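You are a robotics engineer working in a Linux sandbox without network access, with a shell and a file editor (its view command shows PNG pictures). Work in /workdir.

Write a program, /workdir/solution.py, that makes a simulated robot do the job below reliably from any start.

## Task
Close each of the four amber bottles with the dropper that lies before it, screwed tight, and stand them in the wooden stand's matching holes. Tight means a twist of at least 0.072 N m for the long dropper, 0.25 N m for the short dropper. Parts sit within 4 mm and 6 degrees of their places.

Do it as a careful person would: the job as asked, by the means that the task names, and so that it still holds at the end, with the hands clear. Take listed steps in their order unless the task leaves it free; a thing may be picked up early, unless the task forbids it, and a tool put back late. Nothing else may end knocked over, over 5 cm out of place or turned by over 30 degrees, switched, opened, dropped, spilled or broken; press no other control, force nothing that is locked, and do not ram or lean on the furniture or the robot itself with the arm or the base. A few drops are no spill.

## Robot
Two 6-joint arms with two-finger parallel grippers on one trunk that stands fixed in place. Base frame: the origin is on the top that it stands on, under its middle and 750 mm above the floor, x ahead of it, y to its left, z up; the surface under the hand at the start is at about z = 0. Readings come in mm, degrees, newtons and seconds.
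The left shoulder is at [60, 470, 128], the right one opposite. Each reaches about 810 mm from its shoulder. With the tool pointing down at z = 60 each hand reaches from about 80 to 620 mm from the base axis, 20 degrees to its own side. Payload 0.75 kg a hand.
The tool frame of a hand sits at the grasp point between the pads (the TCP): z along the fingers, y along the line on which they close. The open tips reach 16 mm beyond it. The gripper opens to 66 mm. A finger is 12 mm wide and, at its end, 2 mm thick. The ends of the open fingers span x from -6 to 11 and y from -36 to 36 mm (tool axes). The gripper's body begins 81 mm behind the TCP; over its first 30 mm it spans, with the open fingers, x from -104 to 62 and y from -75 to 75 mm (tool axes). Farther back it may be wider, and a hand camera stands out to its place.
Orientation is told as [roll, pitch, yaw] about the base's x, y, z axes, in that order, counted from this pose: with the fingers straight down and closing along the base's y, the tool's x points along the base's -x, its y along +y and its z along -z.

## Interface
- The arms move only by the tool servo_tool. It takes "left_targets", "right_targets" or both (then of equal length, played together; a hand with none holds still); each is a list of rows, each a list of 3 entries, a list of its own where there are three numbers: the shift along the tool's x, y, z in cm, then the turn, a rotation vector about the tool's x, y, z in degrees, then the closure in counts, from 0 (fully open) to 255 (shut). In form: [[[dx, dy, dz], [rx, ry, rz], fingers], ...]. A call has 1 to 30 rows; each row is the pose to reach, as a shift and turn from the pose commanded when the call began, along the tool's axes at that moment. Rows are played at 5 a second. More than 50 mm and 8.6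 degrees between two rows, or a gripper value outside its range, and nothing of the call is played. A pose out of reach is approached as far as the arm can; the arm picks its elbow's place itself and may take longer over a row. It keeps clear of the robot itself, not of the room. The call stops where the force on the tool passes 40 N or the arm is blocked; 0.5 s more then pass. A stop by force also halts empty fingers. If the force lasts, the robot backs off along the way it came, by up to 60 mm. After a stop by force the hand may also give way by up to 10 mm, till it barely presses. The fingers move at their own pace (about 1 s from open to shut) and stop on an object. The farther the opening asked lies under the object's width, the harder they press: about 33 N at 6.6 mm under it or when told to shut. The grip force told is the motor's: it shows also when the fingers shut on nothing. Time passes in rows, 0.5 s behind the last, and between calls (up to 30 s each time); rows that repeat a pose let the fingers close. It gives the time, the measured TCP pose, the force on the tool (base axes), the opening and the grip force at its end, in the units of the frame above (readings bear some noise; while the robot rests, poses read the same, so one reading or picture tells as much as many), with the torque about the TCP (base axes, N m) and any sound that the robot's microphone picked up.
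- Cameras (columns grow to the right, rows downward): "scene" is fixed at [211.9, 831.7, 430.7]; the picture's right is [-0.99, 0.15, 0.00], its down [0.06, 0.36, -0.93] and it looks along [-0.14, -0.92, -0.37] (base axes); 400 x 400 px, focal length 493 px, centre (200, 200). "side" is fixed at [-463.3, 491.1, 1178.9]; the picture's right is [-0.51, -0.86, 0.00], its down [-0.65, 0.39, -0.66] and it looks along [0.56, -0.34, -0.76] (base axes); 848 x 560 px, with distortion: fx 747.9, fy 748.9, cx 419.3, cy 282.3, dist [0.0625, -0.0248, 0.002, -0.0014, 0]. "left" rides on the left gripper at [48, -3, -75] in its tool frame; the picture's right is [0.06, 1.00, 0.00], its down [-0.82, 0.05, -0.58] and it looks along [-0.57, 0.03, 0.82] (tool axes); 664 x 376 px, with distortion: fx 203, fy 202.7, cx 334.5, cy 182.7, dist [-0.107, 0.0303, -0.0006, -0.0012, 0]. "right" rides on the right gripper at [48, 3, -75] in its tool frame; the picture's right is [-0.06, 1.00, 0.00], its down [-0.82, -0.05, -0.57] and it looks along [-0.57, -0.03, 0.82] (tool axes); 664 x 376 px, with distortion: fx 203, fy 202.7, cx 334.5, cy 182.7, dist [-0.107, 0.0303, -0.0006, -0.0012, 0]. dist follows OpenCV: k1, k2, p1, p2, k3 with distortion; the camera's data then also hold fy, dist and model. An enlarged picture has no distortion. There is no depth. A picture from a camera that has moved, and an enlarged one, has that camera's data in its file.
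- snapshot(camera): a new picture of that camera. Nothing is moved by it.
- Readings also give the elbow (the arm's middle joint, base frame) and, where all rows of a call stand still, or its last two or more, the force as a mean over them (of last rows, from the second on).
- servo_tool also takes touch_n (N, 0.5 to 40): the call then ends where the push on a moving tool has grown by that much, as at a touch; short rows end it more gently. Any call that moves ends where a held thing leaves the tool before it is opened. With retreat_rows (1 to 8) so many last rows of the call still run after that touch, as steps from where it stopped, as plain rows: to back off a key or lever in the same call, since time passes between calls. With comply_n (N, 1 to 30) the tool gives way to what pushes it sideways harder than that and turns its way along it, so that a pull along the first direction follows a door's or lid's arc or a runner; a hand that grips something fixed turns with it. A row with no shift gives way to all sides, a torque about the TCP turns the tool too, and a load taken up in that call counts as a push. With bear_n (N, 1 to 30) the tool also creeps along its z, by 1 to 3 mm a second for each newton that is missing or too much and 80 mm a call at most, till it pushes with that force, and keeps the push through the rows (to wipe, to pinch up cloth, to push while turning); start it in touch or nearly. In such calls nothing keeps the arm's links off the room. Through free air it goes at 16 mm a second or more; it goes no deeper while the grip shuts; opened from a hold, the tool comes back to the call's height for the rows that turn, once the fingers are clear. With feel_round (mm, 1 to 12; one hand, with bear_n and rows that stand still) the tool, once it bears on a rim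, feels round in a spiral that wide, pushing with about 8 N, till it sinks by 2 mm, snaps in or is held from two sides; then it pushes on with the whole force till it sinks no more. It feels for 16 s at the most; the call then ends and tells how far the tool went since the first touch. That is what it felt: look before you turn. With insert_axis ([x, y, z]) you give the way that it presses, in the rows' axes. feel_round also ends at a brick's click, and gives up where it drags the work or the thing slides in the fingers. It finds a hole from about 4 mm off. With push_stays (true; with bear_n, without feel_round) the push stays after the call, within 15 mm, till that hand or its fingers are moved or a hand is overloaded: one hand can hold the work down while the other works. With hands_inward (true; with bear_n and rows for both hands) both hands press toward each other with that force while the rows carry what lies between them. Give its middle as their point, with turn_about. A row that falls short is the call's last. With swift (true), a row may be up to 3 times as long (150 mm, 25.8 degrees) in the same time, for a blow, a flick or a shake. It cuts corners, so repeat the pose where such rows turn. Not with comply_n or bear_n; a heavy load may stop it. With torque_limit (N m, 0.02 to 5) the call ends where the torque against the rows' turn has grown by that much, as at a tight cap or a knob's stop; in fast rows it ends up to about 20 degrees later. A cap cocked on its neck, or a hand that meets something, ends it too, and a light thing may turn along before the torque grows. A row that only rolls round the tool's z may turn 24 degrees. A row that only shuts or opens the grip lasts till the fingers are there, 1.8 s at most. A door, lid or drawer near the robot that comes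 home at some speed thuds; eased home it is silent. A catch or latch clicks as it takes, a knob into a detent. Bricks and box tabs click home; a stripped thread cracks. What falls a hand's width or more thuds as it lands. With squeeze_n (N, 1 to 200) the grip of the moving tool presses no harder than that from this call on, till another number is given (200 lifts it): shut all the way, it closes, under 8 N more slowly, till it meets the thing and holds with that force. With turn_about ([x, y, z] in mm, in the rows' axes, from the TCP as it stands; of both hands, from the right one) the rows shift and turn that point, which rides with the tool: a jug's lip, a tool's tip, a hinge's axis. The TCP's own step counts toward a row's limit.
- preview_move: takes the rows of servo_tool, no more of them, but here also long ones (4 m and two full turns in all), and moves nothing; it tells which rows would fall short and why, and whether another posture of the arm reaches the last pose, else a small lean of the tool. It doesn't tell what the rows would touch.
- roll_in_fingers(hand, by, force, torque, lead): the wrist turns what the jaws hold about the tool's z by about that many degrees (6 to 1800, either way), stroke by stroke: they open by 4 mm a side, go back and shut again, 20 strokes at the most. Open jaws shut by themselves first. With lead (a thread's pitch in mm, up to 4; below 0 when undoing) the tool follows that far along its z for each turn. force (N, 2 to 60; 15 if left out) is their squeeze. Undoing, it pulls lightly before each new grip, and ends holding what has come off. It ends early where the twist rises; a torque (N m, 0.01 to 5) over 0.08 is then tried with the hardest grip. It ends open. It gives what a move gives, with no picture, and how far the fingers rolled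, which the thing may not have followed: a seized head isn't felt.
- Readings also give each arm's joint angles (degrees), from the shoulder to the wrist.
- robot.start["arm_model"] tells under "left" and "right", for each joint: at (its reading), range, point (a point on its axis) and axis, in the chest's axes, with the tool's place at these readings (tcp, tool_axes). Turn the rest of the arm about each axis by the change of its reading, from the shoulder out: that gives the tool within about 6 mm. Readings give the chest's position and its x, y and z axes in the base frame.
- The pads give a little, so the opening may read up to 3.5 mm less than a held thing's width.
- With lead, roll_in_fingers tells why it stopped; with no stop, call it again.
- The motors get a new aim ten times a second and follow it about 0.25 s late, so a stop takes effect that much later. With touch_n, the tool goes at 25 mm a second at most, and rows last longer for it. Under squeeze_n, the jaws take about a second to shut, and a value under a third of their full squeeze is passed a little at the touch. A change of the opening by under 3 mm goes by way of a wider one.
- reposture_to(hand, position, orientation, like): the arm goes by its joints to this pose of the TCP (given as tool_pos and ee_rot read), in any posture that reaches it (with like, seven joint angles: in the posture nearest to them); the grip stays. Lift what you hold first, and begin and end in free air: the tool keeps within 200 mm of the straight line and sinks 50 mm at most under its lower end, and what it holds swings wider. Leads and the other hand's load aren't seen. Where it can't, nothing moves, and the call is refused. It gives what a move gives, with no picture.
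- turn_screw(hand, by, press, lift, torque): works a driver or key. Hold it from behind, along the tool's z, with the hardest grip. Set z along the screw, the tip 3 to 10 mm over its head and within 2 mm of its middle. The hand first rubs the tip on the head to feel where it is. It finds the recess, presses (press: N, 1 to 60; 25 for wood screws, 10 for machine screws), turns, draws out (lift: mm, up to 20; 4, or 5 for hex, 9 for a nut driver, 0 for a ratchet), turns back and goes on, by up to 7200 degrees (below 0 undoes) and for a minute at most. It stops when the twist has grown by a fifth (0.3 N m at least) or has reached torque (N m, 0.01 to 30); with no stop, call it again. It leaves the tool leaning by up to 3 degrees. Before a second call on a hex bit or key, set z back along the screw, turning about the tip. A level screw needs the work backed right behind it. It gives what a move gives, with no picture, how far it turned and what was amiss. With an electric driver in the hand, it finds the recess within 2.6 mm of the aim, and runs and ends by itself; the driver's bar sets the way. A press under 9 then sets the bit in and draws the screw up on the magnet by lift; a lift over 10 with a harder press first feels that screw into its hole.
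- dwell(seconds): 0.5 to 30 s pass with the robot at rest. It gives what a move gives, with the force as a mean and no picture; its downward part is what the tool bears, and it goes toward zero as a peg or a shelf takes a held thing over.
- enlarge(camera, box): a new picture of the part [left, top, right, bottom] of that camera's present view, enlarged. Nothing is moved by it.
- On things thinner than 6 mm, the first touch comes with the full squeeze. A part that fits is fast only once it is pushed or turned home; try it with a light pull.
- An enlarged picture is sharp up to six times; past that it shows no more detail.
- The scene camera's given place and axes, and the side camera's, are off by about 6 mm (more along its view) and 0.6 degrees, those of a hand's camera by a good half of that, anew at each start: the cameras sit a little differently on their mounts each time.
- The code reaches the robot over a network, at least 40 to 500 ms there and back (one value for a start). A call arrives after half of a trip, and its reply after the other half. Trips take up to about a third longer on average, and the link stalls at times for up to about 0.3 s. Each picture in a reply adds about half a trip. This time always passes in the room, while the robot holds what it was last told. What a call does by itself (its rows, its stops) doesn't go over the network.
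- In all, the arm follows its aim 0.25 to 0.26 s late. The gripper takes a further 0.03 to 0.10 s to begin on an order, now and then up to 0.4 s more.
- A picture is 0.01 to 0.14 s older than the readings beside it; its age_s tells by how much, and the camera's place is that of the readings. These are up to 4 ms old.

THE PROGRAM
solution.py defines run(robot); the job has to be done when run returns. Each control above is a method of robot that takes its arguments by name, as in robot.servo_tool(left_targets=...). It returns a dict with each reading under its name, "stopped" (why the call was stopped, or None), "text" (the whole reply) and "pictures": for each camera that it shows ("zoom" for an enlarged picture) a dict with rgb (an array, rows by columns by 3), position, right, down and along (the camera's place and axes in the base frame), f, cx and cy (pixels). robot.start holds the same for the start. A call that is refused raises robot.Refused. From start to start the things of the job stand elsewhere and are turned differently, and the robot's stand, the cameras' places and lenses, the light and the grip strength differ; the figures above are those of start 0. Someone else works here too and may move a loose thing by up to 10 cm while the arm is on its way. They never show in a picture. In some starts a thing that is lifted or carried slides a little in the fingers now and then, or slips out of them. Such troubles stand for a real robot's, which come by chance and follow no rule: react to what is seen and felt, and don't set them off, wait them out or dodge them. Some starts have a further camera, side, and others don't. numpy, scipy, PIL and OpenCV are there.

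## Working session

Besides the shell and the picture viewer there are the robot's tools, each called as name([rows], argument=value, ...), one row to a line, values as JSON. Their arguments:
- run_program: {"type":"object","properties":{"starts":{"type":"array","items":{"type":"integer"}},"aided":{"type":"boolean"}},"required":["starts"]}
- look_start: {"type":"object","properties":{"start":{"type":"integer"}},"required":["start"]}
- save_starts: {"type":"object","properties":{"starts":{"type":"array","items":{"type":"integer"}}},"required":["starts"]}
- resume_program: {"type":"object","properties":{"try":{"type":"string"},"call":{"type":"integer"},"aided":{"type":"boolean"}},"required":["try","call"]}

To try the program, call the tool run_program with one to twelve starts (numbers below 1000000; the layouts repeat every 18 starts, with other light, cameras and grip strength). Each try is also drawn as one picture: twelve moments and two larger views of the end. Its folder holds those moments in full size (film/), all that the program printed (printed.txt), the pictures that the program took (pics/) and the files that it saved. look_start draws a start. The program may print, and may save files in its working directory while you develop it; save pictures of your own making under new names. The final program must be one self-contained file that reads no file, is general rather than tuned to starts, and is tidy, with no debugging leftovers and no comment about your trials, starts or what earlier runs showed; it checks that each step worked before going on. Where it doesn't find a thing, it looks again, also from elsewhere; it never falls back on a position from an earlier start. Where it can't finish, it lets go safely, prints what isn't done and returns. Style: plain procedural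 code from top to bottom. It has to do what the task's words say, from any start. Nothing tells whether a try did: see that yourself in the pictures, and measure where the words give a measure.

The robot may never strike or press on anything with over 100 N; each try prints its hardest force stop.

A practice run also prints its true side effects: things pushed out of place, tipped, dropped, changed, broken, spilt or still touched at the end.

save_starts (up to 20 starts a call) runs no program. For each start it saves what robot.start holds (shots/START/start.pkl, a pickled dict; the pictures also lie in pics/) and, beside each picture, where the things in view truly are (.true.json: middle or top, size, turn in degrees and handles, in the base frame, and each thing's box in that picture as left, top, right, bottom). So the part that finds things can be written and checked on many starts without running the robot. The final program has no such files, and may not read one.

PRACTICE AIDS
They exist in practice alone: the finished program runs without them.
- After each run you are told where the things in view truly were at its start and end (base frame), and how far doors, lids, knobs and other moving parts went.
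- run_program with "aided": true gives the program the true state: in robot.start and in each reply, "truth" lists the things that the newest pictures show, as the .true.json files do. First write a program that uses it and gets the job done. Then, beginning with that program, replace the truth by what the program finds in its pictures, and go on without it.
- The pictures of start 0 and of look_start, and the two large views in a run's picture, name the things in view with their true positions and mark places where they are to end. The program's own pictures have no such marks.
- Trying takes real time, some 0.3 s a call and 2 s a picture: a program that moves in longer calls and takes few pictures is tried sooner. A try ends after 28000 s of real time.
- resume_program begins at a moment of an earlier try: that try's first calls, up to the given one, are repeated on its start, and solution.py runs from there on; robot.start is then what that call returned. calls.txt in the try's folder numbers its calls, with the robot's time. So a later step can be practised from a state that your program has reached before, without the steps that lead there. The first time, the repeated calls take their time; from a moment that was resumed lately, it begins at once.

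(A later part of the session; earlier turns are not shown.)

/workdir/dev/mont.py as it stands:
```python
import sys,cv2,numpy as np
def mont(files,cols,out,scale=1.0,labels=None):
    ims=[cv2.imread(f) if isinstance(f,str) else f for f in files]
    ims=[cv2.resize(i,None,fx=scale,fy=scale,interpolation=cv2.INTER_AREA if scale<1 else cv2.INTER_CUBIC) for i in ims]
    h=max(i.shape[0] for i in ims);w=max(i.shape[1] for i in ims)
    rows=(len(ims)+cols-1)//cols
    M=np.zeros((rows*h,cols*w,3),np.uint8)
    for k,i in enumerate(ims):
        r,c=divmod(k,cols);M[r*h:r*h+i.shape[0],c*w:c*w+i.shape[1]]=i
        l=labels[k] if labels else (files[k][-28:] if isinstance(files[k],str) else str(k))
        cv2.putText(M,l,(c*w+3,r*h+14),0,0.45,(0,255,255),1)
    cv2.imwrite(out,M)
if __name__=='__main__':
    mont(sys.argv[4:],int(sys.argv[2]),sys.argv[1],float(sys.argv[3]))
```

```bash
cd /workdir && for s in 4; do echo "=== $s"; cut -c1-230 runs/010_start$s/dbg.txt | tail -n +18; done
```

```text
=== 4
[66 134s] inspect right small [ 300.  -103.4   25.3] [ 300.5 -102.9   28.1] 0.85 <squat err [ 7.5  3.1 -0.1] tilt 0.4/0>
[70 139s] stand [ 360.5 -356.8   -3.2] 90.57 658
[70 139s] ===== 0 large
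[71 143s] pick left large 0 0 18.0
[75 148s] sight large 0.81 [-0.7  0.5  0.4] <large err [ 3.2  2.1 -0.4] tilt 0.6/0>
[80 156s] at grasp [ 0.1  0.1 -0.7] <large err [ 3.2  2.1 -0.4] tilt 0.6/0>
[81 157s] gripped left 16.3
[88 173s] side 0.82 [ 1.2 -0.3  1.4] <large err [7.5 3.5 2.9] tilt 0.9/0>
[90 175s] side 0.57 [ 1.1 -0.9  1.6] <large err [6.5 2.8 3.2] tilt 1.0/0>
[92 179s] gripped right 38.0
[96 187s] pick left cap 0 0 7.58
[100 194s] sight cap 0.85 [ 1.3 -0.9  0.1] <long  err [ 4.2 -0.1 -0.1] tilt 85.0/85 az -46.6/-45.0>
[105 201s] at grasp [-0.8 -1.3 -1.6] <long  err [ 4.2 -0.1 -0.1] tilt 85.0/85 az -46.6/-45.0>
[106 202s] gripped left 20.5
[109 206s] held right 0.61 [-2.1  1.1  2.2] [0.3 0.9 0. ] <large err [10.5  4.   2. ] tilt 0.2/1> <large err [9.7 2.7 4.2] tilt 0.9/1>
[117 223s]  stem left 0.57598937 [3.1 1.4]
[117 223s]  stem right 0.7678266 [-3.1 -1.1]
[117 223s] line up 0.38 [ 3.   1.2 -0. ] [ 1.  1. -0.] [-2.2 -1.7 -8.2] <gap 109.4 xy [1. 0.] tilt 1/1 yaw 318> 111.6
[121 226s]  stem left 0.6702559 [-0.2 -0.7]
[121 226s]  stem right 0.8272359 [0.4 0.3]
[121 226s] line up 0.41 [-0.4  0.1 -0. ] [-0.2 -0.7  0. ] [ 0.3 -0.8 -2.3] <gap 101.4 xy [-2. -3.] tilt 1/1 yaw 318> 105.69
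[125 231s]  stem left 0.6085522 [-2.2 -2.5]
[125 231s]  stem right 0.84199226 [0.8 0.8]
[125 231s] line up 0.32 [-0.7 -2.4  0. ] [-0.6 -2.9  0. ] [1.4 2.6 1.4] <gap 19.4 xy [-2. -4.] tilt 1/1 yaw 317> 22.91
[130 236s]  stem left 0.63271356 [0.7 0.3]
[130 236s]  stem right 0.8727324 [-1.  -0.9]
[130 236s] line up 0.33 [1.  0.1 0. ] [ 1.  -0.5  0. ] [-0.2  0.2 -0.1] <gap 22.4 xy [ 0. -2.] tilt 1/1 yaw 317> 25.15
[134 242s] over lip [ 0.4  0.2 -0.3] <gap 2.4 xy [-1. -2.] tilt 1/1 yaw 317>
[135 244s] down [ 5.7 -0.3  1.5] <gap -0.6 xy [ 0. -3.] tilt 1/1 yaw 317>
[137 248s] released <gap -1.6 xy [0. 2.] tilt 13/1 yaw 317>
[144 259s] cap 1.0 [-2.   3.   2.6] 12.59 <long  err [ 6.1  5.5 -3.4] tilt 12.5/14> <gap -1.6 xy [0. 2.] tilt 14/2 yaw 318>
[149 267s]   X grip q6 -149.3 tq -0.01 0.01 Fz 4.8 w 20.7 9.4 dz 53.9 <gap -2.6 xy [1. 3.] tilt 13/2 yaw 326> 
[150 269s]   X sq8 q6 -101.8 tq 0.0 -0.04 Fz 4.0 w 20.7 9.8 dz 52.1 <gap -4.6 xy [3. 1.] tilt 12/2 yaw 13> 
[151 271s]   X sq8 q6 -53.6 tq 0.0 -0.02 Fz 2.2 w 20.7 9.1 dz 51.0 <gap -6.6 xy [ 4. -2.] tilt 11/2 yaw 61> 
[152 272s]   X sq8 q6 -5.6 tq 0.02 0.04 Fz 1.5 w 20.7 9.0 dz 51.1 <gap -6.6 xy [ 2. -5.] tilt 9/2 yaw 110> 
[153 274s]   X sq8 q6 42.2 tq 0.01 0.02 Fz 0.0 w 20.7 9.3 dz 51.0 <gap -6.6 xy [-1. -5.] tilt 8/2 yaw 158> 
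[154 276s]   X sq8 q6 90.3 tq -0.02 0.03 Fz 0.3 w 20.7 9.4 dz 51.1 <gap -6.6 xy [-4. -3.] tilt 8/2 yaw 206> 
[155 277s]   X sq8 q6 138.6 tq 0.0 0.06 Fz 0.1 w 20.7 8.9 dz 50.9 <gap -6.6 xy [-4.  0.] tilt 9/2 yaw 254> 
[160 287s]   X grip q6 -150.6 tq -0.04 -0.01 Fz 5.4 w 20.7 7.0 dz 54.2 <gap -9.6 xy [ 0. -1.] tilt 2/2 yaw 254> 
[161 288s]   X sq8 q6 -102.9 tq 0.04 -0.03 Fz 0.0 w 20.7 6.8 dz 54.1 <gap -9.6 xy [ 0. -1.] tilt 2/2 yaw 299> 
[162 290s]   X sq8 q6 -54.9 tq 0.02 0.0 Fz -1.0 w 20.7 7.0 dz 53.5 <gap -10.6 xy [ 0. -1.] tilt 2/2 yaw 347> 
[163 292s]   X sq8 q6 -7.1 tq 0.08 -0.05 Fz 0.0 w 20.7 7.0 dz 53.2 <gap -11.6 xy [ 0. -1.] tilt 3/3 yaw 34> 
[164 294s]   X sq8 q6 40.9 tq 0.01 -0.14 Fz 2.2 w 20.6 6.7 dz 53.1 <gap -11.6 xy [ 0. -1.] tilt 3/3 yaw 79> 
[165 295s]   X sq8 q6 88.9 tq 0.01 -0.08 Fz -0.6 w 20.6 6.6 dz 52.8 <gap -11.6 xy [-1. -1.] tilt 3/3 yaw 127> 
[166 297s]   X sq8 q6 136.9 tq 0.05 -0.06 Fz 0.1 w 20.7 6.6 dz 52.5 <gap -12.6 xy [0. 0.] tilt 3/3 yaw 176> 
[174 310s]   X grip q6 -150.6 tq -0.01 0.02 Fz 7.8 w 20.6 7.1 dz 53.8 <gap -11.6 xy [ 0. -1.] tilt 3/3 yaw 176> 
[175 312s]   X sq8 q6 -103.1 tq 0.03 -0.05 Fz 2.7 w 20.6 7.0 dz 53.3 <gap -12.6 xy [ 0. -1.] tilt 3/3 yaw 223> 
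[176 313s]   X sq8 q6 -55.0 tq 0.03 -0.04 Fz 6.1 w 20.6 7.0 dz 53.2 <gap -13.6 xy [ 0. -1.] tilt 2/2 yaw 270> 
[177 315s]   X sq8 q6 -7.2 tq 0.02 -0.04 Fz 0.0 w 20.6 6.2 dz 52.6 <gap -13.6 xy [ 0. -1.] tilt 3/3 yaw 317> 
[178 317s]   X sq8 q6 41.0 tq 0.02 0.0 Fz 5.6 w 20.7 7.0 dz 52.4 <gap -13.6 xy [0. 0.] tilt 3/3 yaw 339> 
[179 318s]   X sq8 q6 88.8 tq 0.05 -0.04 Fz 0.1 w 20.7 7.9 dz 51.7 <gap -13.6 xy [ 0. -1.] tilt 3/3 yaw 339> 
[180 320s]   X sq8 q6 136.7 tq 0.05 -0.15 Fz -0.3 w 21.0 7.4 dz 51.9 <gap -13.6 xy [ 0. -1.] tilt 3/3 yaw 341> 
[187 332s]   X grip q6 -150.0 tq 0.04 -0.01 Fz 1.6 w 20.8 9.2 dz 54.2 <gap -13.6 xy [ 0. -1.] tilt 3/3 yaw 342> 
[189 335s]   X sq8 q6 -138.2 tq 0.06 -0.11 Fz 1.0 w 20.8 9.1 dz 54.1 <gap -13.6 xy [-1. -1.] tilt 3/3 yaw 341> 
[190 338s]   X sq8 lim q6 -114.9 tq 0.16 -0.06 Fz -0.6 w 20.7 8.6 dz 54.2 <gap -13.6 xy [0. 0.] tilt 3/3 yaw 344> 
[192 341s]   X sq12 q6 -102.4 tq 0.09 -0.08 Fz -0.2 w 19.7 9.4 dz 54.3 <gap -13.6 xy [ 0. -1.] tilt 3/3 yaw 344> 
[193 344s]   X sq12 lim q6 -78.1 tq 0.0 0.03 Fz 0.2 w 13.8 8.6 dz 54.2 <gap -13.6 xy [ 0. -1.] tilt 3/3 yaw 344> 
[195 347s] STOP stopped in row 6 (left hand): the held thing left the tool; the commanded pose is now the measured one
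[195 347s]   X sq16 q6 -66.0 tq -0.02 0.01 Fz 2.7 w 0.0 25.5 dz 54.7 <gap -12.6 xy [ 0. -1.] tilt 3/3 yaw 344> ['stopped in row 6 (left hand): the held thing left the tool; the commanded pose is now the measured one']
[196 350s]   X sq16 lim q6 -42.7 tq 0.01 -0.05 Fz 0.1 w 0.0 26.1 dz 55.0 <gap -13.6 xy [ 0. -1.] tilt 3/3 yaw 344> 
[198 353s]   X sq22 q6 -30.8 tq 0.05 -0.01 Fz 0.6 w 0.0 25.7 dz 55.0 <gap -13.6 xy [ 0. -1.] tilt 4/3 yaw 343> 
[199 356s]   X sq22 lim q6 -6.5 tq 0.07 0.01 Fz -4.6 w 0.0 26.1 dz 55.5 <gap -13.6 xy [ 0. -2.] tilt 5/5 yaw 343> 
[201 359s]   X sq200 q6 5.4 tq 0.0 -0.07 Fz 0.5 w 0.0 25.6 dz 55.5 <gap -13.6 xy [ 0. -2.] tilt 5/5 yaw 343> 
[202 361s]   X sq200 lim q6 29.8 tq -0.03 0.0 Fz 1.3 w 0.0 26.3 dz 55.3 <gap -13.6 xy [ 1. -2.] tilt 5/5 yaw 344> 
[208 370s] TROUBLE the left hand lost the large bottle
[216 381s] cap 0.92 [0.7 5.9 0.7] 4.96 <long  err [5.2 3.6 5.3] tilt 5.1/6> <gap -13.6 xy [0. 2.] tilt 6/6 yaw 343>
[221 389s]   X grip q6 -149.5 tq 0.03 0.03 Fz 0.2 w 20.8 5.4 dz 51.5 <gap -13.6 xy [0. 2.] tilt 6/6 yaw 343> 
[222 390s]   X sq8 q6 -102.3 tq 0.11 0.04 Fz -0.5 w 21.3 7.2 dz 51.6 <gap -13.6 xy [0. 1.] tilt 6/6 yaw 343> 
[223 392s]   X sq8 q6 -54.1 tq 0.05 -0.05 Fz 0.1 w 20.9 5.7 dz 52.0 <gap -13.6 xy [0. 2.] tilt 6/6 yaw 343> 
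[228 400s]   X grip q6 -150.5 tq -0.02 -0.04 Fz -0.2 w 20.4 6.8 dz 51.7 <gap -13.6 xy [0. 1.] tilt 6/6 yaw 344> 
[230 402s]   X sq8 q6 -139.3 tq 0.06 -0.05 Fz 0.9 w 20.9 7.1 dz 51.8 <gap -13.6 xy [0. 2.] tilt 6/6 yaw 344> 
[231 405s]   X sq8 lim q6 -115.3 tq 0.07 0.05 Fz 1.1 w 20.9 6.5 dz 52.2 <gap -13.6 xy [0. 1.] tilt 6/6 yaw 344> 
[233 408s]   X sq12 q6 -103.5 tq 0.11 0.0 Fz -1.0 w 20.5 9.6 dz 51.9 <gap -13.6 xy [0. 2.] tilt 6/6 yaw 344> 
[234 411s]   X sq12 lim q6 -79.3 tq 0.1 -0.06 Fz -0.2 w 16.6 10.0 dz 51.8 <gap -13.6 xy [1. 2.] tilt 6/6 yaw 344> 
[236 414s]   X sq16 q6 -67.0 tq 0.03 0.02 Fz 3.5 w 13.8 14.0 dz 51.8 <gap -13.6 xy [0. 2.] tilt 6/6 yaw 344> 
[237 416s] STOP stopped in row 9 (left hand): the held thing left the tool; the commanded pose is now the measured one
[237 416s]   X sq16 lim q6 -51.4 tq 0.0 0.03 Fz 3.5 w 0.0 25.8 dz 52.4 <gap -13.6 xy [1. 0.] tilt 1/1 yaw 344> ['stopped in row 9 (left hand): the held thing left the tool; the commanded pose is now the measured one']
[239 419s]   X sq22 q6 -40.2 tq 0.01 -0.03 Fz 1.0 w 0.0 25.5 dz 52.5 <gap -13.6 xy [0. 0.] tilt 1/1 yaw 344> 
[240 422s]   X sq22 lim q6 -16.0 tq 0.06 -0.01 Fz -0.1 w 0.0 25.4 dz 52.6 <gap -12.6 xy [0. 0.] tilt 1/1 yaw 343> 
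[242 425s]   X sq200 q6 -4.0 tq 0.03 -0.05 Fz -3.5 w 0.0 25.8 dz 52.8 <gap -13.6 xy [ 0. -1.] tilt 2/2 yaw 344> 
[243 427s]   X sq200 lim q6 19.9 tq 0.07 -0.06 Fz 3.8 w 0.0 25.4 dz 53.0 <gap -13.6 xy [ 0. -1.] tilt 6/6 yaw 344> 
[247 433s] gripped left 16.6
[253 442s] held left 0.71 [-1.1  0.   0.4] [-0.1  5.   0. ] <large err [3.9 7.6 6.2] tilt 0.2/5> <large err [5.6 4.3 6.5] tilt 4.8/5>
[254 444s]   T large dropper bottle [283.0, -5.0, 56.0] 41.0 1
[255 445s] set down [-0.4 -3.3  6.5] <large err [5.3 4.7 6. ] tilt 1.1/0>
[258 453s] pick right large 0 0 18.0
[263 463s] sight large 0.84 [ 1.3 -0.2  0.2] <large err [ 7.2  3.7 -0.3] tilt 0.4/0>
[270 473s] at grasp [-0.4  0.1  0.7] <large err [ 7.2  3.7 -0.3] tilt 0.4/0>
[271 474s] gripped right 19.9
[275 481s] stand [-0.8  0.7  1.9] 174
[276 481s] held right 0.24 [-0.9 -1.7  1.5] [-1.1  1.6 -0. ] <large err [ 9.1  4.1 -3.6] tilt 0.2/0> <large err [ 9.6  4.7 -2.1] tilt 2.1/0>
[278 484s] stand [-0.1  0.2  0.1] 177
[279 484s] held right 0.2 [-2.4 -0.5  1.3] [-0.4  2.4 -0. ] <large err [ 8.9  4.2 -3.7] tilt 0.3/1> <large err [ 9.1  4.1 -2.4] tilt 2.1/1>
[282 488s] over hole <foot [ 0.   0.5 25.5] tilt 1>
[283 490s] down 0.67 <foot [ 0.   0.5 11.5] tilt 0>
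[284 492s] down 1.04 <foot [-1.  -0.5  0.5] tilt 0>
[287 495s] sight large 0.88 [-0.3  1.4  0.2] <large err [ 9.5  5.3 -1.6] tilt 0.3/0>
[287 495s] stood [-0.3  1.4  0.2] <foot [-1.  -0.5  0.5] tilt 0>
[288 497s] ===== 1 slim
[289 501s] pick left slim 0 0 18.0
[293 507s] sight slim 0.9 [ 0.8 -0.8 -0.4] <slim  err [ 4.9  0.1 -0. ] tilt 0.2/0>
[299 516s] at grasp [ 0.6 -0.7  0.3] <slim  err [ 4.9  0.1 -0. ] tilt 0.2/0>
[300 518s] gripped left 16.0
[307 533s] side 0.72 [0.5 2.9 1.6] <slim  err [7.6 4.  3.4] tilt 1.6/1>
[309 535s] side 0.65 [0.1 3.5 2.8] <slim  err [7.2 4.6 4.7] tilt 1.8/1>
[313 541s] gripped right 19.4
[317 549s] pick left cap 0 0 18.0
[321 554s] sight cap 0.87 [ 2.6 -1.1 -1.7] <short err [ 5.1  2.5 -0.3] tilt 90.3/90 az -21.4/-22.0>
[323 558s] at grasp [-0.2  0.6  0. ] <short err [ 5.1  2.5 -0.3] tilt 90.3/90 az -21.4/-22.0>
[324 559s] gripped left 20.0
[327 563s] held right 0.59 [-0.9  0.9 -0.4] [ 0.1 -1.5  0. ] <slim  err [10.4  5.6  5.1] tilt 0.5/2> <slim  err [9.6 3.9 4.7] tilt 1.7/2>
[334 578s]  stem left 0.54502887 [1.1 0.6]
[334 578s]  stem right 0.73694944 [-1.6 -1.3]
[334 578s] line up 0.31 [ 1.6 -0.1  0. ] [ 1.3 -0.6  0. ] [-1.2 -0.3 -6.8] <gap 59.4 xy [0. 1.] tilt 1/1 yaw 232> 59.09
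[337 580s]  stem left 0.69293547 [-0.  -0.2]
[337 580s]  stem right 0.9577395 [0.1 0.1]
[337 580s] line up 0.27 [-0.1 -0.  -0. ] [-0.1 -0.1  0. ] [ 0.1  0.4 -1.9] <gap 25.4 xy [-1.  1.] tilt 1/1 yaw 231> 26.71
[341 586s] over lip [ 1.2 -0.9  0.5] <gap 4.4 xy [0. 0.] tilt 1/1 yaw 231>
[342 589s] down [6.3 0.1 2. ] <gap -0.6 xy [-1. -2.] tilt 2/1 yaw 231>
[344 592s] released <gap -2.6 xy [-1. -1.] tilt 13/1 yaw 237>
[351 603s] cap 0.93 [-3.2  7.3  4.2] 12.38 <short err [ 6.2  6.5 -2. ] tilt 12.2/14> <gap -2.6 xy [-1. -2.] tilt 14/1 yaw 238>
[356 612s]   X grip q6 -149.6 tq -0.01 -0.03 Fz 4.4 w 20.7 5.7 dz 46.9 <gap -3.6 xy [ 0. -2.] tilt 10/1 yaw 244> 
[357 613s]   X sq8 q6 -101.6 tq 0.01 -0.05 Fz 1.8 w 20.9 5.1 dz 45.6 <gap -4.6 xy [-1.  0.] tilt 11/1 yaw 292> 
[358 615s]   X sq8 q6 -53.8 tq 0.02 -0.02 Fz -0.4 w 20.9 5.8 dz 45.3 <gap -4.6 xy [-1.  0.] tilt 11/1 yaw 339> 
[359 617s]   X sq8 q6 -6.2 tq 0.0 -0.01 Fz 2.7 w 20.9 5.6 dz 45.0 <gap -4.6 xy [0. 0.] tilt 10/1 yaw 27> 
[360 618s]   X sq8 q6 42.2 tq -0.01 -0.04 Fz 1.3 w 20.9 5.4 dz 45.2 <gap -4.6 xy [0. 1.] tilt 10/1 yaw 75> 
[361 620s]   X sq8 q6 89.9 tq 0.03 -0.01 Fz 3.0 w 20.9 4.8 dz 45.2 <gap -5.6 xy [ 0. -1.] tilt 10/1 yaw 123> 
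[362 622s]   X sq8 q6 138.1 tq -0.01 -0.05 Fz 1.1 w 20.9 5.7 dz 45.0 <gap -5.6 xy [0. 0.] tilt 10/1 yaw 171> 
[369 633s]   X grip q6 -149.8 tq -0.01 0.0 Fz 0.8 w 20.9 7.1 dz 49.2 <gap -9.6 xy [ 0. -1.] tilt 1/1 yaw 171> 
[370 635s]   X sq8 q6 -102.3 tq 0.05 -0.05 Fz -0.4 w 20.8 6.8 dz 49.4 <gap -10.6 xy [0. 0.] tilt 1/1 yaw 217> 
[371 637s]   X sq8 q6 -54.0 tq 0.01 -0.03 Fz -0.3 w 20.8 6.8 dz 48.7 <gap -10.6 xy [0. 0.] tilt 1/1 yaw 264> 
[372 638s]   X sq8 q6 -6.0 tq 0.05 -0.11 Fz -0.2 w 20.6 6.5 dz 48.3 <gap -11.6 xy [0. 0.] tilt 1/1 yaw 311> 
[373 640s]   X sq8 q6 41.8 tq 0.02 -0.07 Fz 1.0 w 20.6 6.2 dz 48.3 <gap -11.6 xy [0. 0.] tilt 1/1 yaw 357> 
[374 642s]   X sq8 q6 90.1 tq 0.03 -0.04 Fz 0.7 w 20.6 6.3 dz 48.0 <gap -11.6 xy [0. 0.] tilt 1/1 yaw 45> 
[375 643s]   X sq8 q6 137.7 tq 0.03 -0.01 Fz 0.6 w 20.6 6.5 dz 47.8 <gap -12.6 xy [0. 0.] tilt 1/1 yaw 92> 
[381 654s]   X grip q6 -150.4 tq -0.04 0.03 Fz 0.7 w 20.7 7.2 dz 48.4 <gap -11.6 xy [-1. -1.] tilt 1/1 yaw 92> 
[382 656s]   X sq8 q6 -102.5 tq 0.01 -0.02 Fz 1.1 w 20.7 7.5 dz 47.9 <gap -12.6 xy [-1.  0.] tilt 1/1 yaw 140> 
[383 657s]   X sq8 q6 -54.8 tq 0.01 -0.02 Fz 0.3 w 20.7 6.6 dz 47.7 <gap -12.6 xy [ 0. -1.] tilt 1/1 yaw 187> 
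[384 659s]   X sq8 q6 -6.8 tq 0.07 -0.03 Fz 0.1 w 20.7 7.3 dz 47.1 <gap -12.6 xy [0. 0.] tilt 1/1 yaw 235> 
[385 660s]   X sq8 q6 41.1 tq 0.1 -0.07 Fz 0.2 w 20.8 7.8 dz 47.2 <gap -12.6 xy [0. 0.] tilt 1/1 yaw 242> 
[386 662s]   X sq8 q6 89.6 tq 0.0 -0.04 Fz 1.5 w 20.5 6.2 dz 47.0 <gap -12.6 xy [ 0. -1.] tilt 1/1 yaw 243> 
[392 672s]   X grip q6 -149.9 tq -0.02 0.03 Fz 1.0 w 20.6 5.0 dz 50.2 <gap -13.6 xy [0. 0.] tilt 1/1 yaw 243> 
[394 675s]   X sq8 q6 -138.4 tq 0.08 -0.04 Fz 0.5 w 20.8 5.1 dz 50.9 <gap -12.6 xy [0. 0.] tilt 1/1 yaw 243> 
[395 678s]   X sq8 lim q6 -114.7 tq 0.09 -0.09 Fz -0.7 w 20.4 7.8 dz 51.5 <gap -12.6 xy [0. 0.] tilt 1/1 yaw 243> 
[397 682s]   X sq12 q6 -102.4 tq 0.1 -0.11 Fz -3.9 w 19.6 10.1 dz 51.5 <gap -13.6 xy [0. 0.] tilt 1/1 yaw 243> 
[398 685s]   X sq12 lim q6 -78.8 tq 0.09 -0.05 Fz 1.3 w 19.6 9.9 dz 51.5 <gap -13.6 xy [0. 0.] tilt 1/1 yaw 242> 
[400 688s]   X sq16 q6 -65.8 tq 0.05 0.1 Fz -0.3 w 8.0 1.8 dz 51.6 <gap -13.6 xy [ 0. -1.] tilt 1/1 yaw 243> 
[401 689s] STOP stopped in row 2 (left hand): the held thing left the tool; the commanded pose is now the measured one
[401 689s]   X sq16 lim q6 -65.8 tq -0.04 -0.03 Fz 3.3 w 0.0 25.8 dz 51.2 <gap -12.6 xy [1. 0.] tilt 2/2 yaw 243> ['stopped in row 2 (left hand): the held thing left the tool; the commanded pose is now the measured one']
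[403 692s]   X sq22 q6 -53.9 tq -0.01 -0.04 Fz 2.3 w 0.0 25.8 dz 51.2 <gap -12.6 xy [ 0. -1.] tilt 2/2 yaw 242> 
[404 695s]   X sq22 lim q6 -30.3 tq 0.03 -0.05 Fz -0.7 w 0.0 25.7 dz 51.6 <gap -13.6 xy [ 0. -1.] tilt 2/2 yaw 242> 
[406 698s]   X sq200 q6 -18.1 tq -0.01 -0.05 Fz -1.3 w 0.0 26.5 dz 51.9 <gap -13.6 xy [0. 0.] tilt 2/2 yaw 243> 
[407 701s]   X sq200 lim q6 6.1 tq -0.01 -0.08 Fz 0.6 w 0.0 25.9 dz 52.1 <gap -13.6 xy [1. 0.] tilt 2/2 yaw 242> 
[413 709s] TROUBLE the left hand lost the slim bottle
[421 719s] cap 0.96 [2.3 6.4 4. ] 10.66 <short err [5.7 2.1 9.5] tilt 10.5/16> <gap -13.6 xy [0. 5.] tilt 16/16 yaw 244>
[426 727s]   X grip q6 -150.3 tq 0.01 0.03 Fz 5.9 w 21.1 6.1 dz 49.9 <gap -14.6 xy [0. 5.] tilt 16/16 yaw 244> 
[427 730s]   X sq8 q6 -102.4 tq 0.02 -0.03 Fz 0.2 w 19.1 6.2 dz 49.4 <gap -14.6 xy [0. 5.] tilt 16/16 yaw 245> 
[428 731s] STOP stopped in row 5 (left hand): the held thing left the tool; the commanded pose is now the measured one
[428 731s]   X sq8 q6 -62.7 tq 0.05 -0.02 Fz -1.4 w 0.0 6.8 dz 49.9 <gap -13.6 xy [0. 3.] tilt 10/10 yaw 244> ['stopped in row 5 (left hand): the held thing left the tool; the commanded pose is now the measured one']
[436 744s]   X grip q6 -149.8 tq -0.02 -0.09 Fz -0.1 w 0.0 0.7 dz 51.3 <gap -17.6 xy [ 1. 12.] tilt 41/41 yaw 255> 
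[438 747s]   X sq8 q6 -137.8 tq 0.03 -0.11 Fz -3.6 w 0.0 0.2 dz 51.5 <gap -17.6 xy [ 1. 12.] tilt 41/41 yaw 255> 
[439 750s]   X sq8 lim q6 -114.1 tq 0.02 -0.07 Fz -0.9 w 0.0 0.3 dz 52.5 <gap -17.6 xy [ 1. 12.] tilt 41/41 yaw 255> 
[441 753s]   X sq12 q6 -101.9 tq 0.02 -0.06 Fz -0.2 w 0.0 0.0 dz 52.6 <gap -17.6 xy [ 0. 12.] tilt 41/41 yaw 255> 
[442 755s]   X sq12 lim q6 -77.9 tq 0.01 -0.11 Fz -0.8 w 0.0 0.3 dz 52.7 <gap -16.6 xy [ 0. 12.] tilt 41/41 yaw 255> 
[444 758s]   X sq16 q6 -66.1 tq -0.02 -0.03 Fz -0.7 w 0.0 0.0 dz 52.7 <gap -17.6 xy [ 0. 12.] tilt 41/41 yaw 255> 
[445 761s]   X sq16 lim q6 -42.2 tq 0.04 0.01 Fz 1.2 w 0.0 0.1 dz 53.3 <gap -17.6 xy [ 1. 11.] tilt 41/41 yaw 255> 
[447 764s]   X sq22 q6 -29.9 tq 0.02 0.0 Fz -4.3 w 0.0 0.4 dz 54.0 <gap -16.6 xy [ 0. 11.] tilt 41/41 yaw 255> 
[448 766s]   X sq22 lim q6 -5.8 tq -0.01 -0.02 Fz 0.5 w 0.0 0.0 dz 54.2 <gap -17.6 xy [ 0. 11.] tilt 41/41 yaw 255> 
[450 770s]   X sq200 q6 5.9 tq 0.03 -0.02 Fz 2.8 w 0.0 0.8 dz 54.1 <gap -16.6 xy [ 0. 11.] tilt 41/41 yaw 255> 
[451 772s]   X sq200 lim q6 30.0 tq 0.04 0.0 Fz -0.6 w 0.0 0.8 dz 52.9 <gap -17.6 xy [ 0. 11.] tilt 41/41 yaw 255> 
[457 781s] TROUBLE the left hand lost the slim bottle
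[465 791s] cap 0.78 [-1.6  4.6  3.5] 10.16 <short err [ 5.3  2.2 14.8] tilt 9.8/41> <gap -17.6 xy [ 0. 11.] tilt 41/41 yaw 254>
[470 800s]   X grip q6 -150.0 tq 0.02 0.03 Fz 3.5 w 0.0 14.0 dz 52.9 <gap -17.6 xy [ 0. 12.] tilt 41/41 yaw 254> 
[471 802s]   X sq8 q6 -101.9 tq -0.01 0.02 Fz 4.1 w 0.0 13.8 dz 52.2 <gap -16.6 xy [ 0. 11.] tilt 41/41 yaw 255> 
[472 804s]   X sq8 q6 -54.3 tq -0.01 -0.03 Fz 5.1 w 0.0 14.6 dz 51.7 <gap -17.6 xy [ 0. 12.] tilt 41/41 yaw 255> 
[477 813s]   X grip q6 -150.5 tq 0.01 -0.13 Fz -2.5 w 0.1 18.4 dz 50.2 <gap -20.6 xy [ 0. 14.] tilt 55/55 yaw 266> 
[479 816s]   X sq8 q6 -139.0 tq 0.03 -0.09 Fz -0.7 w 0.1 18.0 dz 49.3 <gap -20.6 xy [ 0. 14.] tilt 55/55 yaw 265> 
[480 818s]   X sq8 lim q6 -114.8 tq 0.01 -0.11 Fz 1.7 w 0.1 17.8 dz 48.9 <gap -20.6 xy [ 0. 14.] tilt 55/55 yaw 265> 
[482 821s]   X sq12 q6 -102.8 tq 0.02 0.0 Fz -2.7 w 0.1 18.2 dz 48.2 <gap -20.6 xy [ 0. 14.] tilt 55/55 yaw 265> 
[483 824s]   X sq12 lim q6 -78.7 tq 0.02 -0.1 Fz -3.1 w 0.1 17.4 dz 47.9 <gap -20.6 xy [ 0. 14.] tilt 55/55 yaw 264> 
[485 827s]   X sq16 q6 -66.7 tq 0.04 -0.04 Fz 2.2 w 0.1 18.3 dz 47.2 <gap -20.6 xy [ 0. 14.] tilt 55/55 yaw 264> 
[486 830s]   X sq16 lim q6 -42.8 tq 0.03 -0.02 Fz -2.7 w 0.1 18.2 dz 46.5 <gap -20.6 xy [ 0. 15.] tilt 55/55 yaw 264> 
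[488 833s]   X sq22 q6 -31.1 tq -0.02 0.0 Fz 0.9 w 0.1 17.9 dz 46.3 <gap -20.6 xy [ 0. 15.] tilt 55/55 yaw 264> 
[489 835s]   X sq22 lim q6 -7.1 tq 0.0 0.05 Fz 1.7 w 0.1 17.7 dz 46.3 <gap -20.6 xy [ 0. 14.] tilt 55/55 yaw 265> 
[491 838s]   X sq200 q6 5.3 tq 0.02 0.04 Fz -2.1 w 0.1 17.6 dz 46.2 <gap -20.6 xy [ 0. 14.] tilt 55/55 yaw 265> 
[492 841s]   X sq200 lim q6 29.4 tq -0.01 0.01 Fz 0.9 w 0.1 18.3 dz 46.5 <gap -20.6 xy [ 0. 14.] tilt 55/55 yaw 265> 
[497 848s] TROUBLE the left hand lost the slim bottle
[505 859s] cap 0.71 [-0.1  1.4  1.8] 10.03 <short err [ 4.6  0.9 20.2] tilt 9.9/56 az -79.4/115.0> <gap -21.6 xy [ 0. 14.] tilt 56/56 yaw 265>
[510 868s]   X grip q6 -149.7 tq 0.0 0.07 Fz 3.5 w 0.4 19.2 dz 53.2 <gap -20.6 xy [ 0. 15.] tilt 56/56 yaw 265> 
[511 870s]   X sq8 q6 -102.1 tq 0.04 0.03 Fz 3.1 w 0.4 19.2 dz 49.9 <gap -20.6 xy [ 0. 14.] tilt 56/56 yaw 265> 
[512 871s]   X sq8 q6 -54.1 tq 0.0 0.04 Fz 2.3 w 0.4 19.5 dz 50.5 <gap -20.6 xy [ 0. 14.] tilt 56/56 yaw 265> 
[519 882s]   X grip q6 -149.8 tq -0.05 -0.02 Fz 0.9 w 0.0 19.6 dz 55.7 <gap -20.6 xy [ 0. 14.] tilt 57/57 yaw 267> 
[521 885s]   X sq8 q6 -137.9 tq -0.01 0.03 Fz 2.3 w 0.0 20.0 dz 56.3 <gap -20.6 xy [ 0. 14.] tilt 57/57 yaw 267> 
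[522 888s]   X sq8 lim q6 -113.9 tq 0.04 0.03 Fz 3.0 w 0.0 20.1 dz 56.0 <gap -20.6 xy [ 0. 14.] tilt 57/57 yaw 267> 
[524 891s]   X sq12 q6 -102.0 tq 0.03 0.01 Fz 0.4 w 0.0 19.7 dz 56.5 <gap -21.6 xy [ 0. 14.] tilt 57/57 yaw 267> 
[525 894s]   X sq12 lim q6 -78.1 tq -0.01 0.0 Fz 1.8 w 0.0 19.9 dz 57.1 <gap -21.6 xy [-1. 14.] tilt 57/57 yaw 267> 
[527 897s]   X sq16 q6 -65.9 tq 0.01 -0.02 Fz 1.5 w 0.0 20.1 dz 57.6 <gap -21.6 xy [ 0. 14.] tilt 57/57 yaw 267> 
[528 899s]   X sq16 lim q6 -41.9 tq 0.03 0.01 Fz 0.7 w 0.0 20.6 dz 58.0 <gap -21.6 xy [ 0. 14.] tilt 57/57 yaw 267> 
[530 902s]   X sq22 q6 -30.0 tq 0.04 -0.01 Fz -0.5 w 0.0 20.3 dz 58.5 <gap -21.6 xy [ 0. 14.] tilt 57/57 yaw 267> 
[531 905s]   X sq22 lim q6 -5.9 tq 0.01 0.03 Fz -2.9 w 0.0 19.7 dz 58.7 <gap -21.6 xy [ 0. 14.] tilt 57/57 yaw 267> 
[533 908s]   X sq200 q6 5.8 tq -0.01 0.01 Fz -1.7 w 0.0 19.9 dz 59.3 <gap -21.6 xy [ 0. 14.] tilt 57/57 yaw 267> 
[534 911s]   X sq200 lim q6 29.8 tq 0.01 -0.04 Fz -3.4 w 0.0 20.2 dz 59.6 <gap -21.6 xy [ 0. 14.] tilt 57/57 yaw 267> 
[538 916s] TROUBLE the left hand lost the slim bottle
[538 916s] real 1725.64
```

```bash
cd /workdir && python3 dev/show.py 010_start4 109,116-117,129-130,327,333-337,350-351 4 0.62
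```

```text
(no output)
```

View /workdir/pics/m1.png

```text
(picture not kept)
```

```bash
cd /workdir && for s in 16 7 10; do echo "=== $s"; grep -v '  X ' runs/010_start$s/dbg.txt | cut -c1-170 | sed -n '/=====/,$p' | grep -v 'at grasp\|gripped\|sight \|side \| pick ' | head -48; done
```

```text
=== 16
[70 132s] ===== 0 large
[110 194s] held right 0.5 [-2.3  1.   3.7] [ 0.   0.8 -0. ] <large err [4.6 2.5 0.3] tilt 0.6/1> <large err [3.7 0.9 4.1] tilt 1.4/1>
[118 211s]  stem left 0.5890929 [ 4.2 -0.8]
[118 211s]  stem right 0.69254285 [-3.7 -6.6]
[118 211s] line up 0.16 [ 3.5  2.3 -0. ] [  7.2 -10.5   0.3] [-2.8 -2.1 -1.3] <gap 107.4 xy [2. 1.] tilt 4/1 yaw 132> 105.21
[122 214s]  stem left 0.68705386 [-6.3 -1.2]
[122 214s]  stem right 0.81849265 [0.5 0.9]
[122 214s] TROUBLE the stem and the neck are not seen clearly
[125 219s] held right 0.52 [-1.   0.6  1.3] [-0.2  0.5 -0. ] <large err [4.4 2.3 3.9] tilt 0.4/2> <large err [3.7 1.7 5.1] tilt 0.6/2>
[130 226s]  stem left 0.5471901 [-5.9  4.5]
[130 226s]  stem right 0.8346411 [-3.2 -2.6]
[130 226s] line up 0.43 [ 3.7 -9.5  0.2] [ 2.4  3.8 -0. ] [-3.1  9.4 14.9] <gap 109.4 xy [1. 4.] tilt 6/2 yaw 133> 90.77
[136 231s]  stem left 0.60184205 [4.1 2.4]
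[136 231s]  stem right 0.6936296 [-0.8 -0.7]
[136 231s] line up 0.33 [ 0.4  5.9 -0.1] [ 0.5  3.1 -0. ] [ 0.4 -5.2 -4.4] <gap 125.4 xy [-1.  9.] tilt 4/2 yaw 133> 109.32
[140 234s]  stem left 0.6891354 [-3.3 -1.6]
[140 234s]  stem right 0.6905139 [0.7 0.8]
[140 234s] line up 0.32 [-0.5 -4.1  0.1] [-0.7 -1.6  0. ] [0.1 3.7 3.5] <gap 119.4 xy [-3.  3.] tilt 2/2 yaw 133> 100.07
[144 237s]  stem left 0.586564 [2.2 1.8]
[144 237s]  stem right 0.70887595 [-0.7 -1.1]
[144 237s] line up 0.34 [ 0.6  2.6 -0. ] [ 1.   1.5 -0. ] [ 0.1 -1.6 -0.8] <gap 123.4 xy [-1.  8.] tilt 3/2 yaw 133> 105.92
[144 237s] TROUBLE the stem does not line up with the neck
[147 242s] held right 0.53 [-0.7  1.   0.9] [0.  0.3 0. ] <large err [4.9 2.  3.9] tilt 0.7/2> <large err [3.9 1.6 4.8] tilt 1.0/2>
[152 248s]  stem left 0.7423054 [-0.1 -0.9]
[152 248s]  stem right 0.72837615 [-1.6 -1.8]
[152 248s] line up 0.37 [ 1.7 -1.9  0. ] [ 2.  -3.5  0.1] [-2.7  1.5  5.2] <gap 110.4 xy [1. 0.] tilt 3/2 yaw 130> 99.5
[155 250s]  stem left 0.71656096 [-1.5  0.2]
[155 250s]  stem right 0.7362303 [0.4 0. ]
[155 250s] line up 0.33 [-0.3 -1.8  0. ] [-0.   0.3 -0. ] [0.1 2.8 6.1] <gap 113.4 xy [-2.  4.] tilt 1/2 yaw 130> 97.19
[159 254s]  stem left 0.6111754 [2.2 1.9]
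[159 254s]  stem right 0.55119765 [-1.  -0.9]
[159 254s] line up 0.25 [ 0.8  2.4 -0. ] [ 0.8  2.1 -0. ] [ -1.8  -3.  -13.3] <gap 41.4 xy [0. 3.] tilt 3/2 yaw 131> 38.0
[163 258s]  stem left 0.61666983 [ 0.1 -0.1]
[163 258s]  stem right 0.41489002 [0.6 0.7]
[163 258s] line up 0.25 [-0.6  0.8 -0. ] [-0.7  0.6 -0. ] [ 0.7 -0.7 -2. ] <gap 26.4 xy [-1.  0.] tilt 3/2 yaw 131> 25.04
[166 262s] over lip [ 0.4 -0.7  0.1] <gap 6.4 xy [ 0. -2.] tilt 3/2 yaw 131>
[167 264s] down [-0.6  0.2  1.3] <gap -8.6 xy [ 0. -3.] tilt 3/2 yaw 131>
[169 267s] released <gap -9.6 xy [1. 0.] tilt 0/0 yaw 131>
[176 278s] cap 1.0 [-1.8  2.1 -0.7] 1.04 <long  err [1.4 4.4 1.5] tilt 1.0/1> <gap -10.6 xy [ 0. -1.] tilt 1/1 yaw 131>
[215 342s] STOP stopped in row 6 (left hand): the held thing left the tool; the commanded pose is now the measured one
[225 358s] TROUBLE the left hand lost the large bottle
[233 368s] cap 1.0 [-0.2  5.7  5.6] 13.17 <long  err [1.3 3.3 7.2] tilt 13.0/16> <gap -13.6 xy [-1.  5.] tilt 16/16 yaw 218>
[241 380s] STOP stopped in row 5 (left hand): the held thing left the tool; the commanded pose is now the measured one
[270 426s] TROUBLE the left hand lost the large bottle
[270 426s] real 854.82
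=== 7
[69 132s] ===== 0 large
[108 197s] held right 0.49 [-1.   1.1  2.4] [ 0.4 -0.3  0. ] <large err [-1.1  1.6  3.4] tilt 0.2/2> <large err [-1.8  0.3  5.8] tilt 0.6/2>
[116 214s]  stem left 0.8133837 [3.5 0.3]
[116 214s]  stem right 0.8768245 [-0.4  1.1]
[116 214s] line up 0.47 [ 0.3  5.3 -0.1] [-1.2  2.  -0. ] [  0.5  -6.6 -13.5] <gap 109.4 xy [-1.  1.] tilt 1/1 yaw 185> 118.75
[121 219s]  stem left 0.8700068 [-1.6 -1.8]
[121 219s]  stem right 0.8528498 [0.4 0.1]
[121 219s] line up 0.47 [-0.4 -2.   0. ] [-0.  -2.6  0. ] [ 0.7  1.2 -1.5] <gap 95.4 xy [-1. -6.] tilt 1/1 yaw 184> 105.93
[125 222s]  stem left 0.87065387 [-0.2 -0.8]
[125 222s]  stem right 0.88322115 [0.1 0.4]
[125 222s] line up 0.49 [-0.1 -0.1  0. ] [-0.4 -0.8  0. ] [ 0.4 -0.3 -0.7] <gap 94.4 xy [-1. -4.] tilt 1/1 yaw 185> 105.63
[131 229s]  stem left 0.34986866 [0.6 0.4]
[131 229s]  stem right 0.76550764 [-0.3 -0.2]
[131 229s] line up 0.3 [ 0.2  0.6 -0. ] [ 0.2  0.4 -0. ] [2.1 0.5 4. ] <gap 12.4 xy [ 0. -4.] tilt 2/2 yaw 183> 19.43
[135 235s] over lip [-1.7 -0.  -0.7] <gap -0.6 xy [-2. -3.] tilt 2/2 yaw 183>
[136 237s] down [6.2 0.8 1.1] <gap -0.6 xy [-1. -4.] tilt 3/3 yaw 184>
[138 240s] released <gap -1.6 xy [1. 1.] tilt 16/4 yaw 184>
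[145 251s] cap 0.96 [-3.7  2.4  2.6] 13.91 <long  err [-3.2  1.  -7.2] tilt 14.0/18> <gap -0.6 xy [1. 0.] tilt 18/5 yaw 184>
[171 294s] STOP stopped in row 5 (left hand): the held thing left the tool; the commanded pose is now the measured one
[195 338s] TROUBLE the left hand lost the large bottle
[203 349s] cap 0.05 [-0.7 -1.5 -1.1] 1.93 <long  err [-4.7 -0.1  6.6] tilt 1.9/39> <gap -17.6 xy [  0. -11.] tilt 39/39 yaw 285>
[203 349s] TROUBLE the dropper is not on the large bottle
[225 382s] inspect left cap [41.1 21.2  8. ] [19.   1.6 11.6] 0.25 <short err [-273.   -19.5    1.6] tilt 89.7/90 az -51.6/19.0>
[236 397s] inspect left cap [ 364.6 -261.3    8. ] [ 368.3 -253.4   10.4] 0.12 <long  err [ 107.2  -34.  -194.9] tilt 91.1/39>
[236 397s] TROUBLE the long dropper is nowhere to be seen
[243 410s] inspect left cap [40.8 16.4  8. ] [19.   2.3 11.5] 0.23 <short err [-273.2  -19.     1.4] tilt 89.9/90 az -52.7/19.0>
[260 432s] inspect left cap [40.8 19.4  8. ] [27.2 -7.4 12.4] 0.25 <short err [-282.3   -9.7    2.7] tilt 91.1/90 az 137.7/19.0>
[269 445s] TROUBLE the long dropper is nowhere to be seen
[269 445s] real 862.26
=== 10
[69 122s] ===== 0 large
[105 182s] held right 0.45 [-2.   0.3  1. ] [ 0.3  2.  -0. ] <large err [-4.1  3.1  2. ] tilt 0.2/1> <large err [-4.   3.   3.1] tilt 2.0/1>
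[113 198s]  stem left 0.6378287 [3.3 3.1]
[113 198s]  stem right 0.8206282 [ 0.2 -0.2]
[113 198s] line up 0.44 [-0.2  5.6 -0.1] [ 0.3  4.6 -0.1] [  0.8  -5.6 -11.8] <gap 111.4 xy [-3.  5.] tilt 1/1 yaw 157> 116.87
[116 200s]  stem left 0.7858214 [1.1 0.2]
[116 200s]  stem right 0.8228491 [-1.5 -1.3]
[116 200s] line up 0.45 [ 1.5 -0.1  0. ] [ 1.3 -1.3  0. ] [-0.  -0.2 -1.6] <gap 99.4 xy [-1. -2.] tilt 1/1 yaw 157> 105.9
[119 203s]  stem left 0.47531044 [-2.6 -2.8]
[119 203s]  stem right 0.88225806 [0.9 0.9]
[119 203s] line up 0.31 [-0.9 -2.9  0. ] [-0.9 -3.   0. ] [0.3 2.3 2.8] <gap 17.4 xy [-2. -2.] tilt 1/1 yaw 157> 22.15
[123 206s]  stem left 0.48817453 [0.4 0.2]
[123 206s]  stem right 0.7323029 [0.3 0.3]
[123 206s] line up 0.38 [-0.3  1.  -0. ] [-0.3  0.6 -0. ] [ 0.3 -0.3 -0.2] <gap 20.4 xy [-1.  1.] tilt 1/1 yaw 157> 24.09
[127 212s] over lip [ 0.1  0.4 -0. ] <gap 1.4 xy [-1. -2.] tilt 1/1 yaw 157>
[128 214s] down [ 7.3 -0.1  1.3] <gap -0.6 xy [ 0. -3.] tilt 2/1 yaw 157>
[130 217s] released <gap -1.6 xy [-1.  3.] tilt 12/1 yaw 155>
[137 228s] cap 0.97 [-2.   1.2  3.1] 11.1 <long  err [-2.   4.7 -6.1] tilt 10.8/13> <gap -1.6 xy [0. 2.] tilt 13/1 yaw 155>
[187 307s] STOP stopped in row 2 (left hand): the held thing left the tool; the commanded pose is now the measured one
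[200 328s] TROUBLE the left hand lost the large bottle
[208 339s] cap 0.83 [1.8 7.6 4.9] 7.05 <long  err [-1.3  4.6  5.7] tilt 7.4/16> <gap -13.6 xy [0. 5.] tilt 16/16 yaw 169>
[215 350s] STOP stopped in row 5 (left hand): the held thing left the tool; the commanded pose is now the measured one
[228 370s] STOP stopped in row 9 (left hand): the held thing left the tool; the commanded pose is now the measured one
[243 394s] TROUBLE the left hand lost the large bottle
[251 404s] cap 0.66 [-0.5  9.8  1.6] 3.19 <long  err [-0.8 18.8  3.5] tilt 3.3/41> <gap -17.6 xy [ 0. 11.] tilt 41/41 yaw 172>
[259 415s] STOP stopped in row 5 (left hand): the held thing left the tool; the commanded pose is now the measured one
[269 431s] STOP stopped in row 7 (left hand): the held thing left the tool; the commanded pose is now the measured one
[287 460s] TROUBLE the left hand lost the large bottle
[295 470s] cap 0.65 [ 0.6  5.5 -0.8] 3.35 <long  err [-0.5 23.4  1.6] tilt 3.5/55 az -125.0/129.0> <gap -20.6 xy [ 0. 14.] tilt 55/55 yaw 172>
[330 526s] TROUBLE the left hand lost the large bottle
[330 526s] real 1012.4
```

```bash
cd /workdir && python3 dev/show.py 010_start16 117,121,129,135,139,143,158,162,010_start7:115,130,010_start10:112,118 4 0.62
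```

```text
(no output)
```

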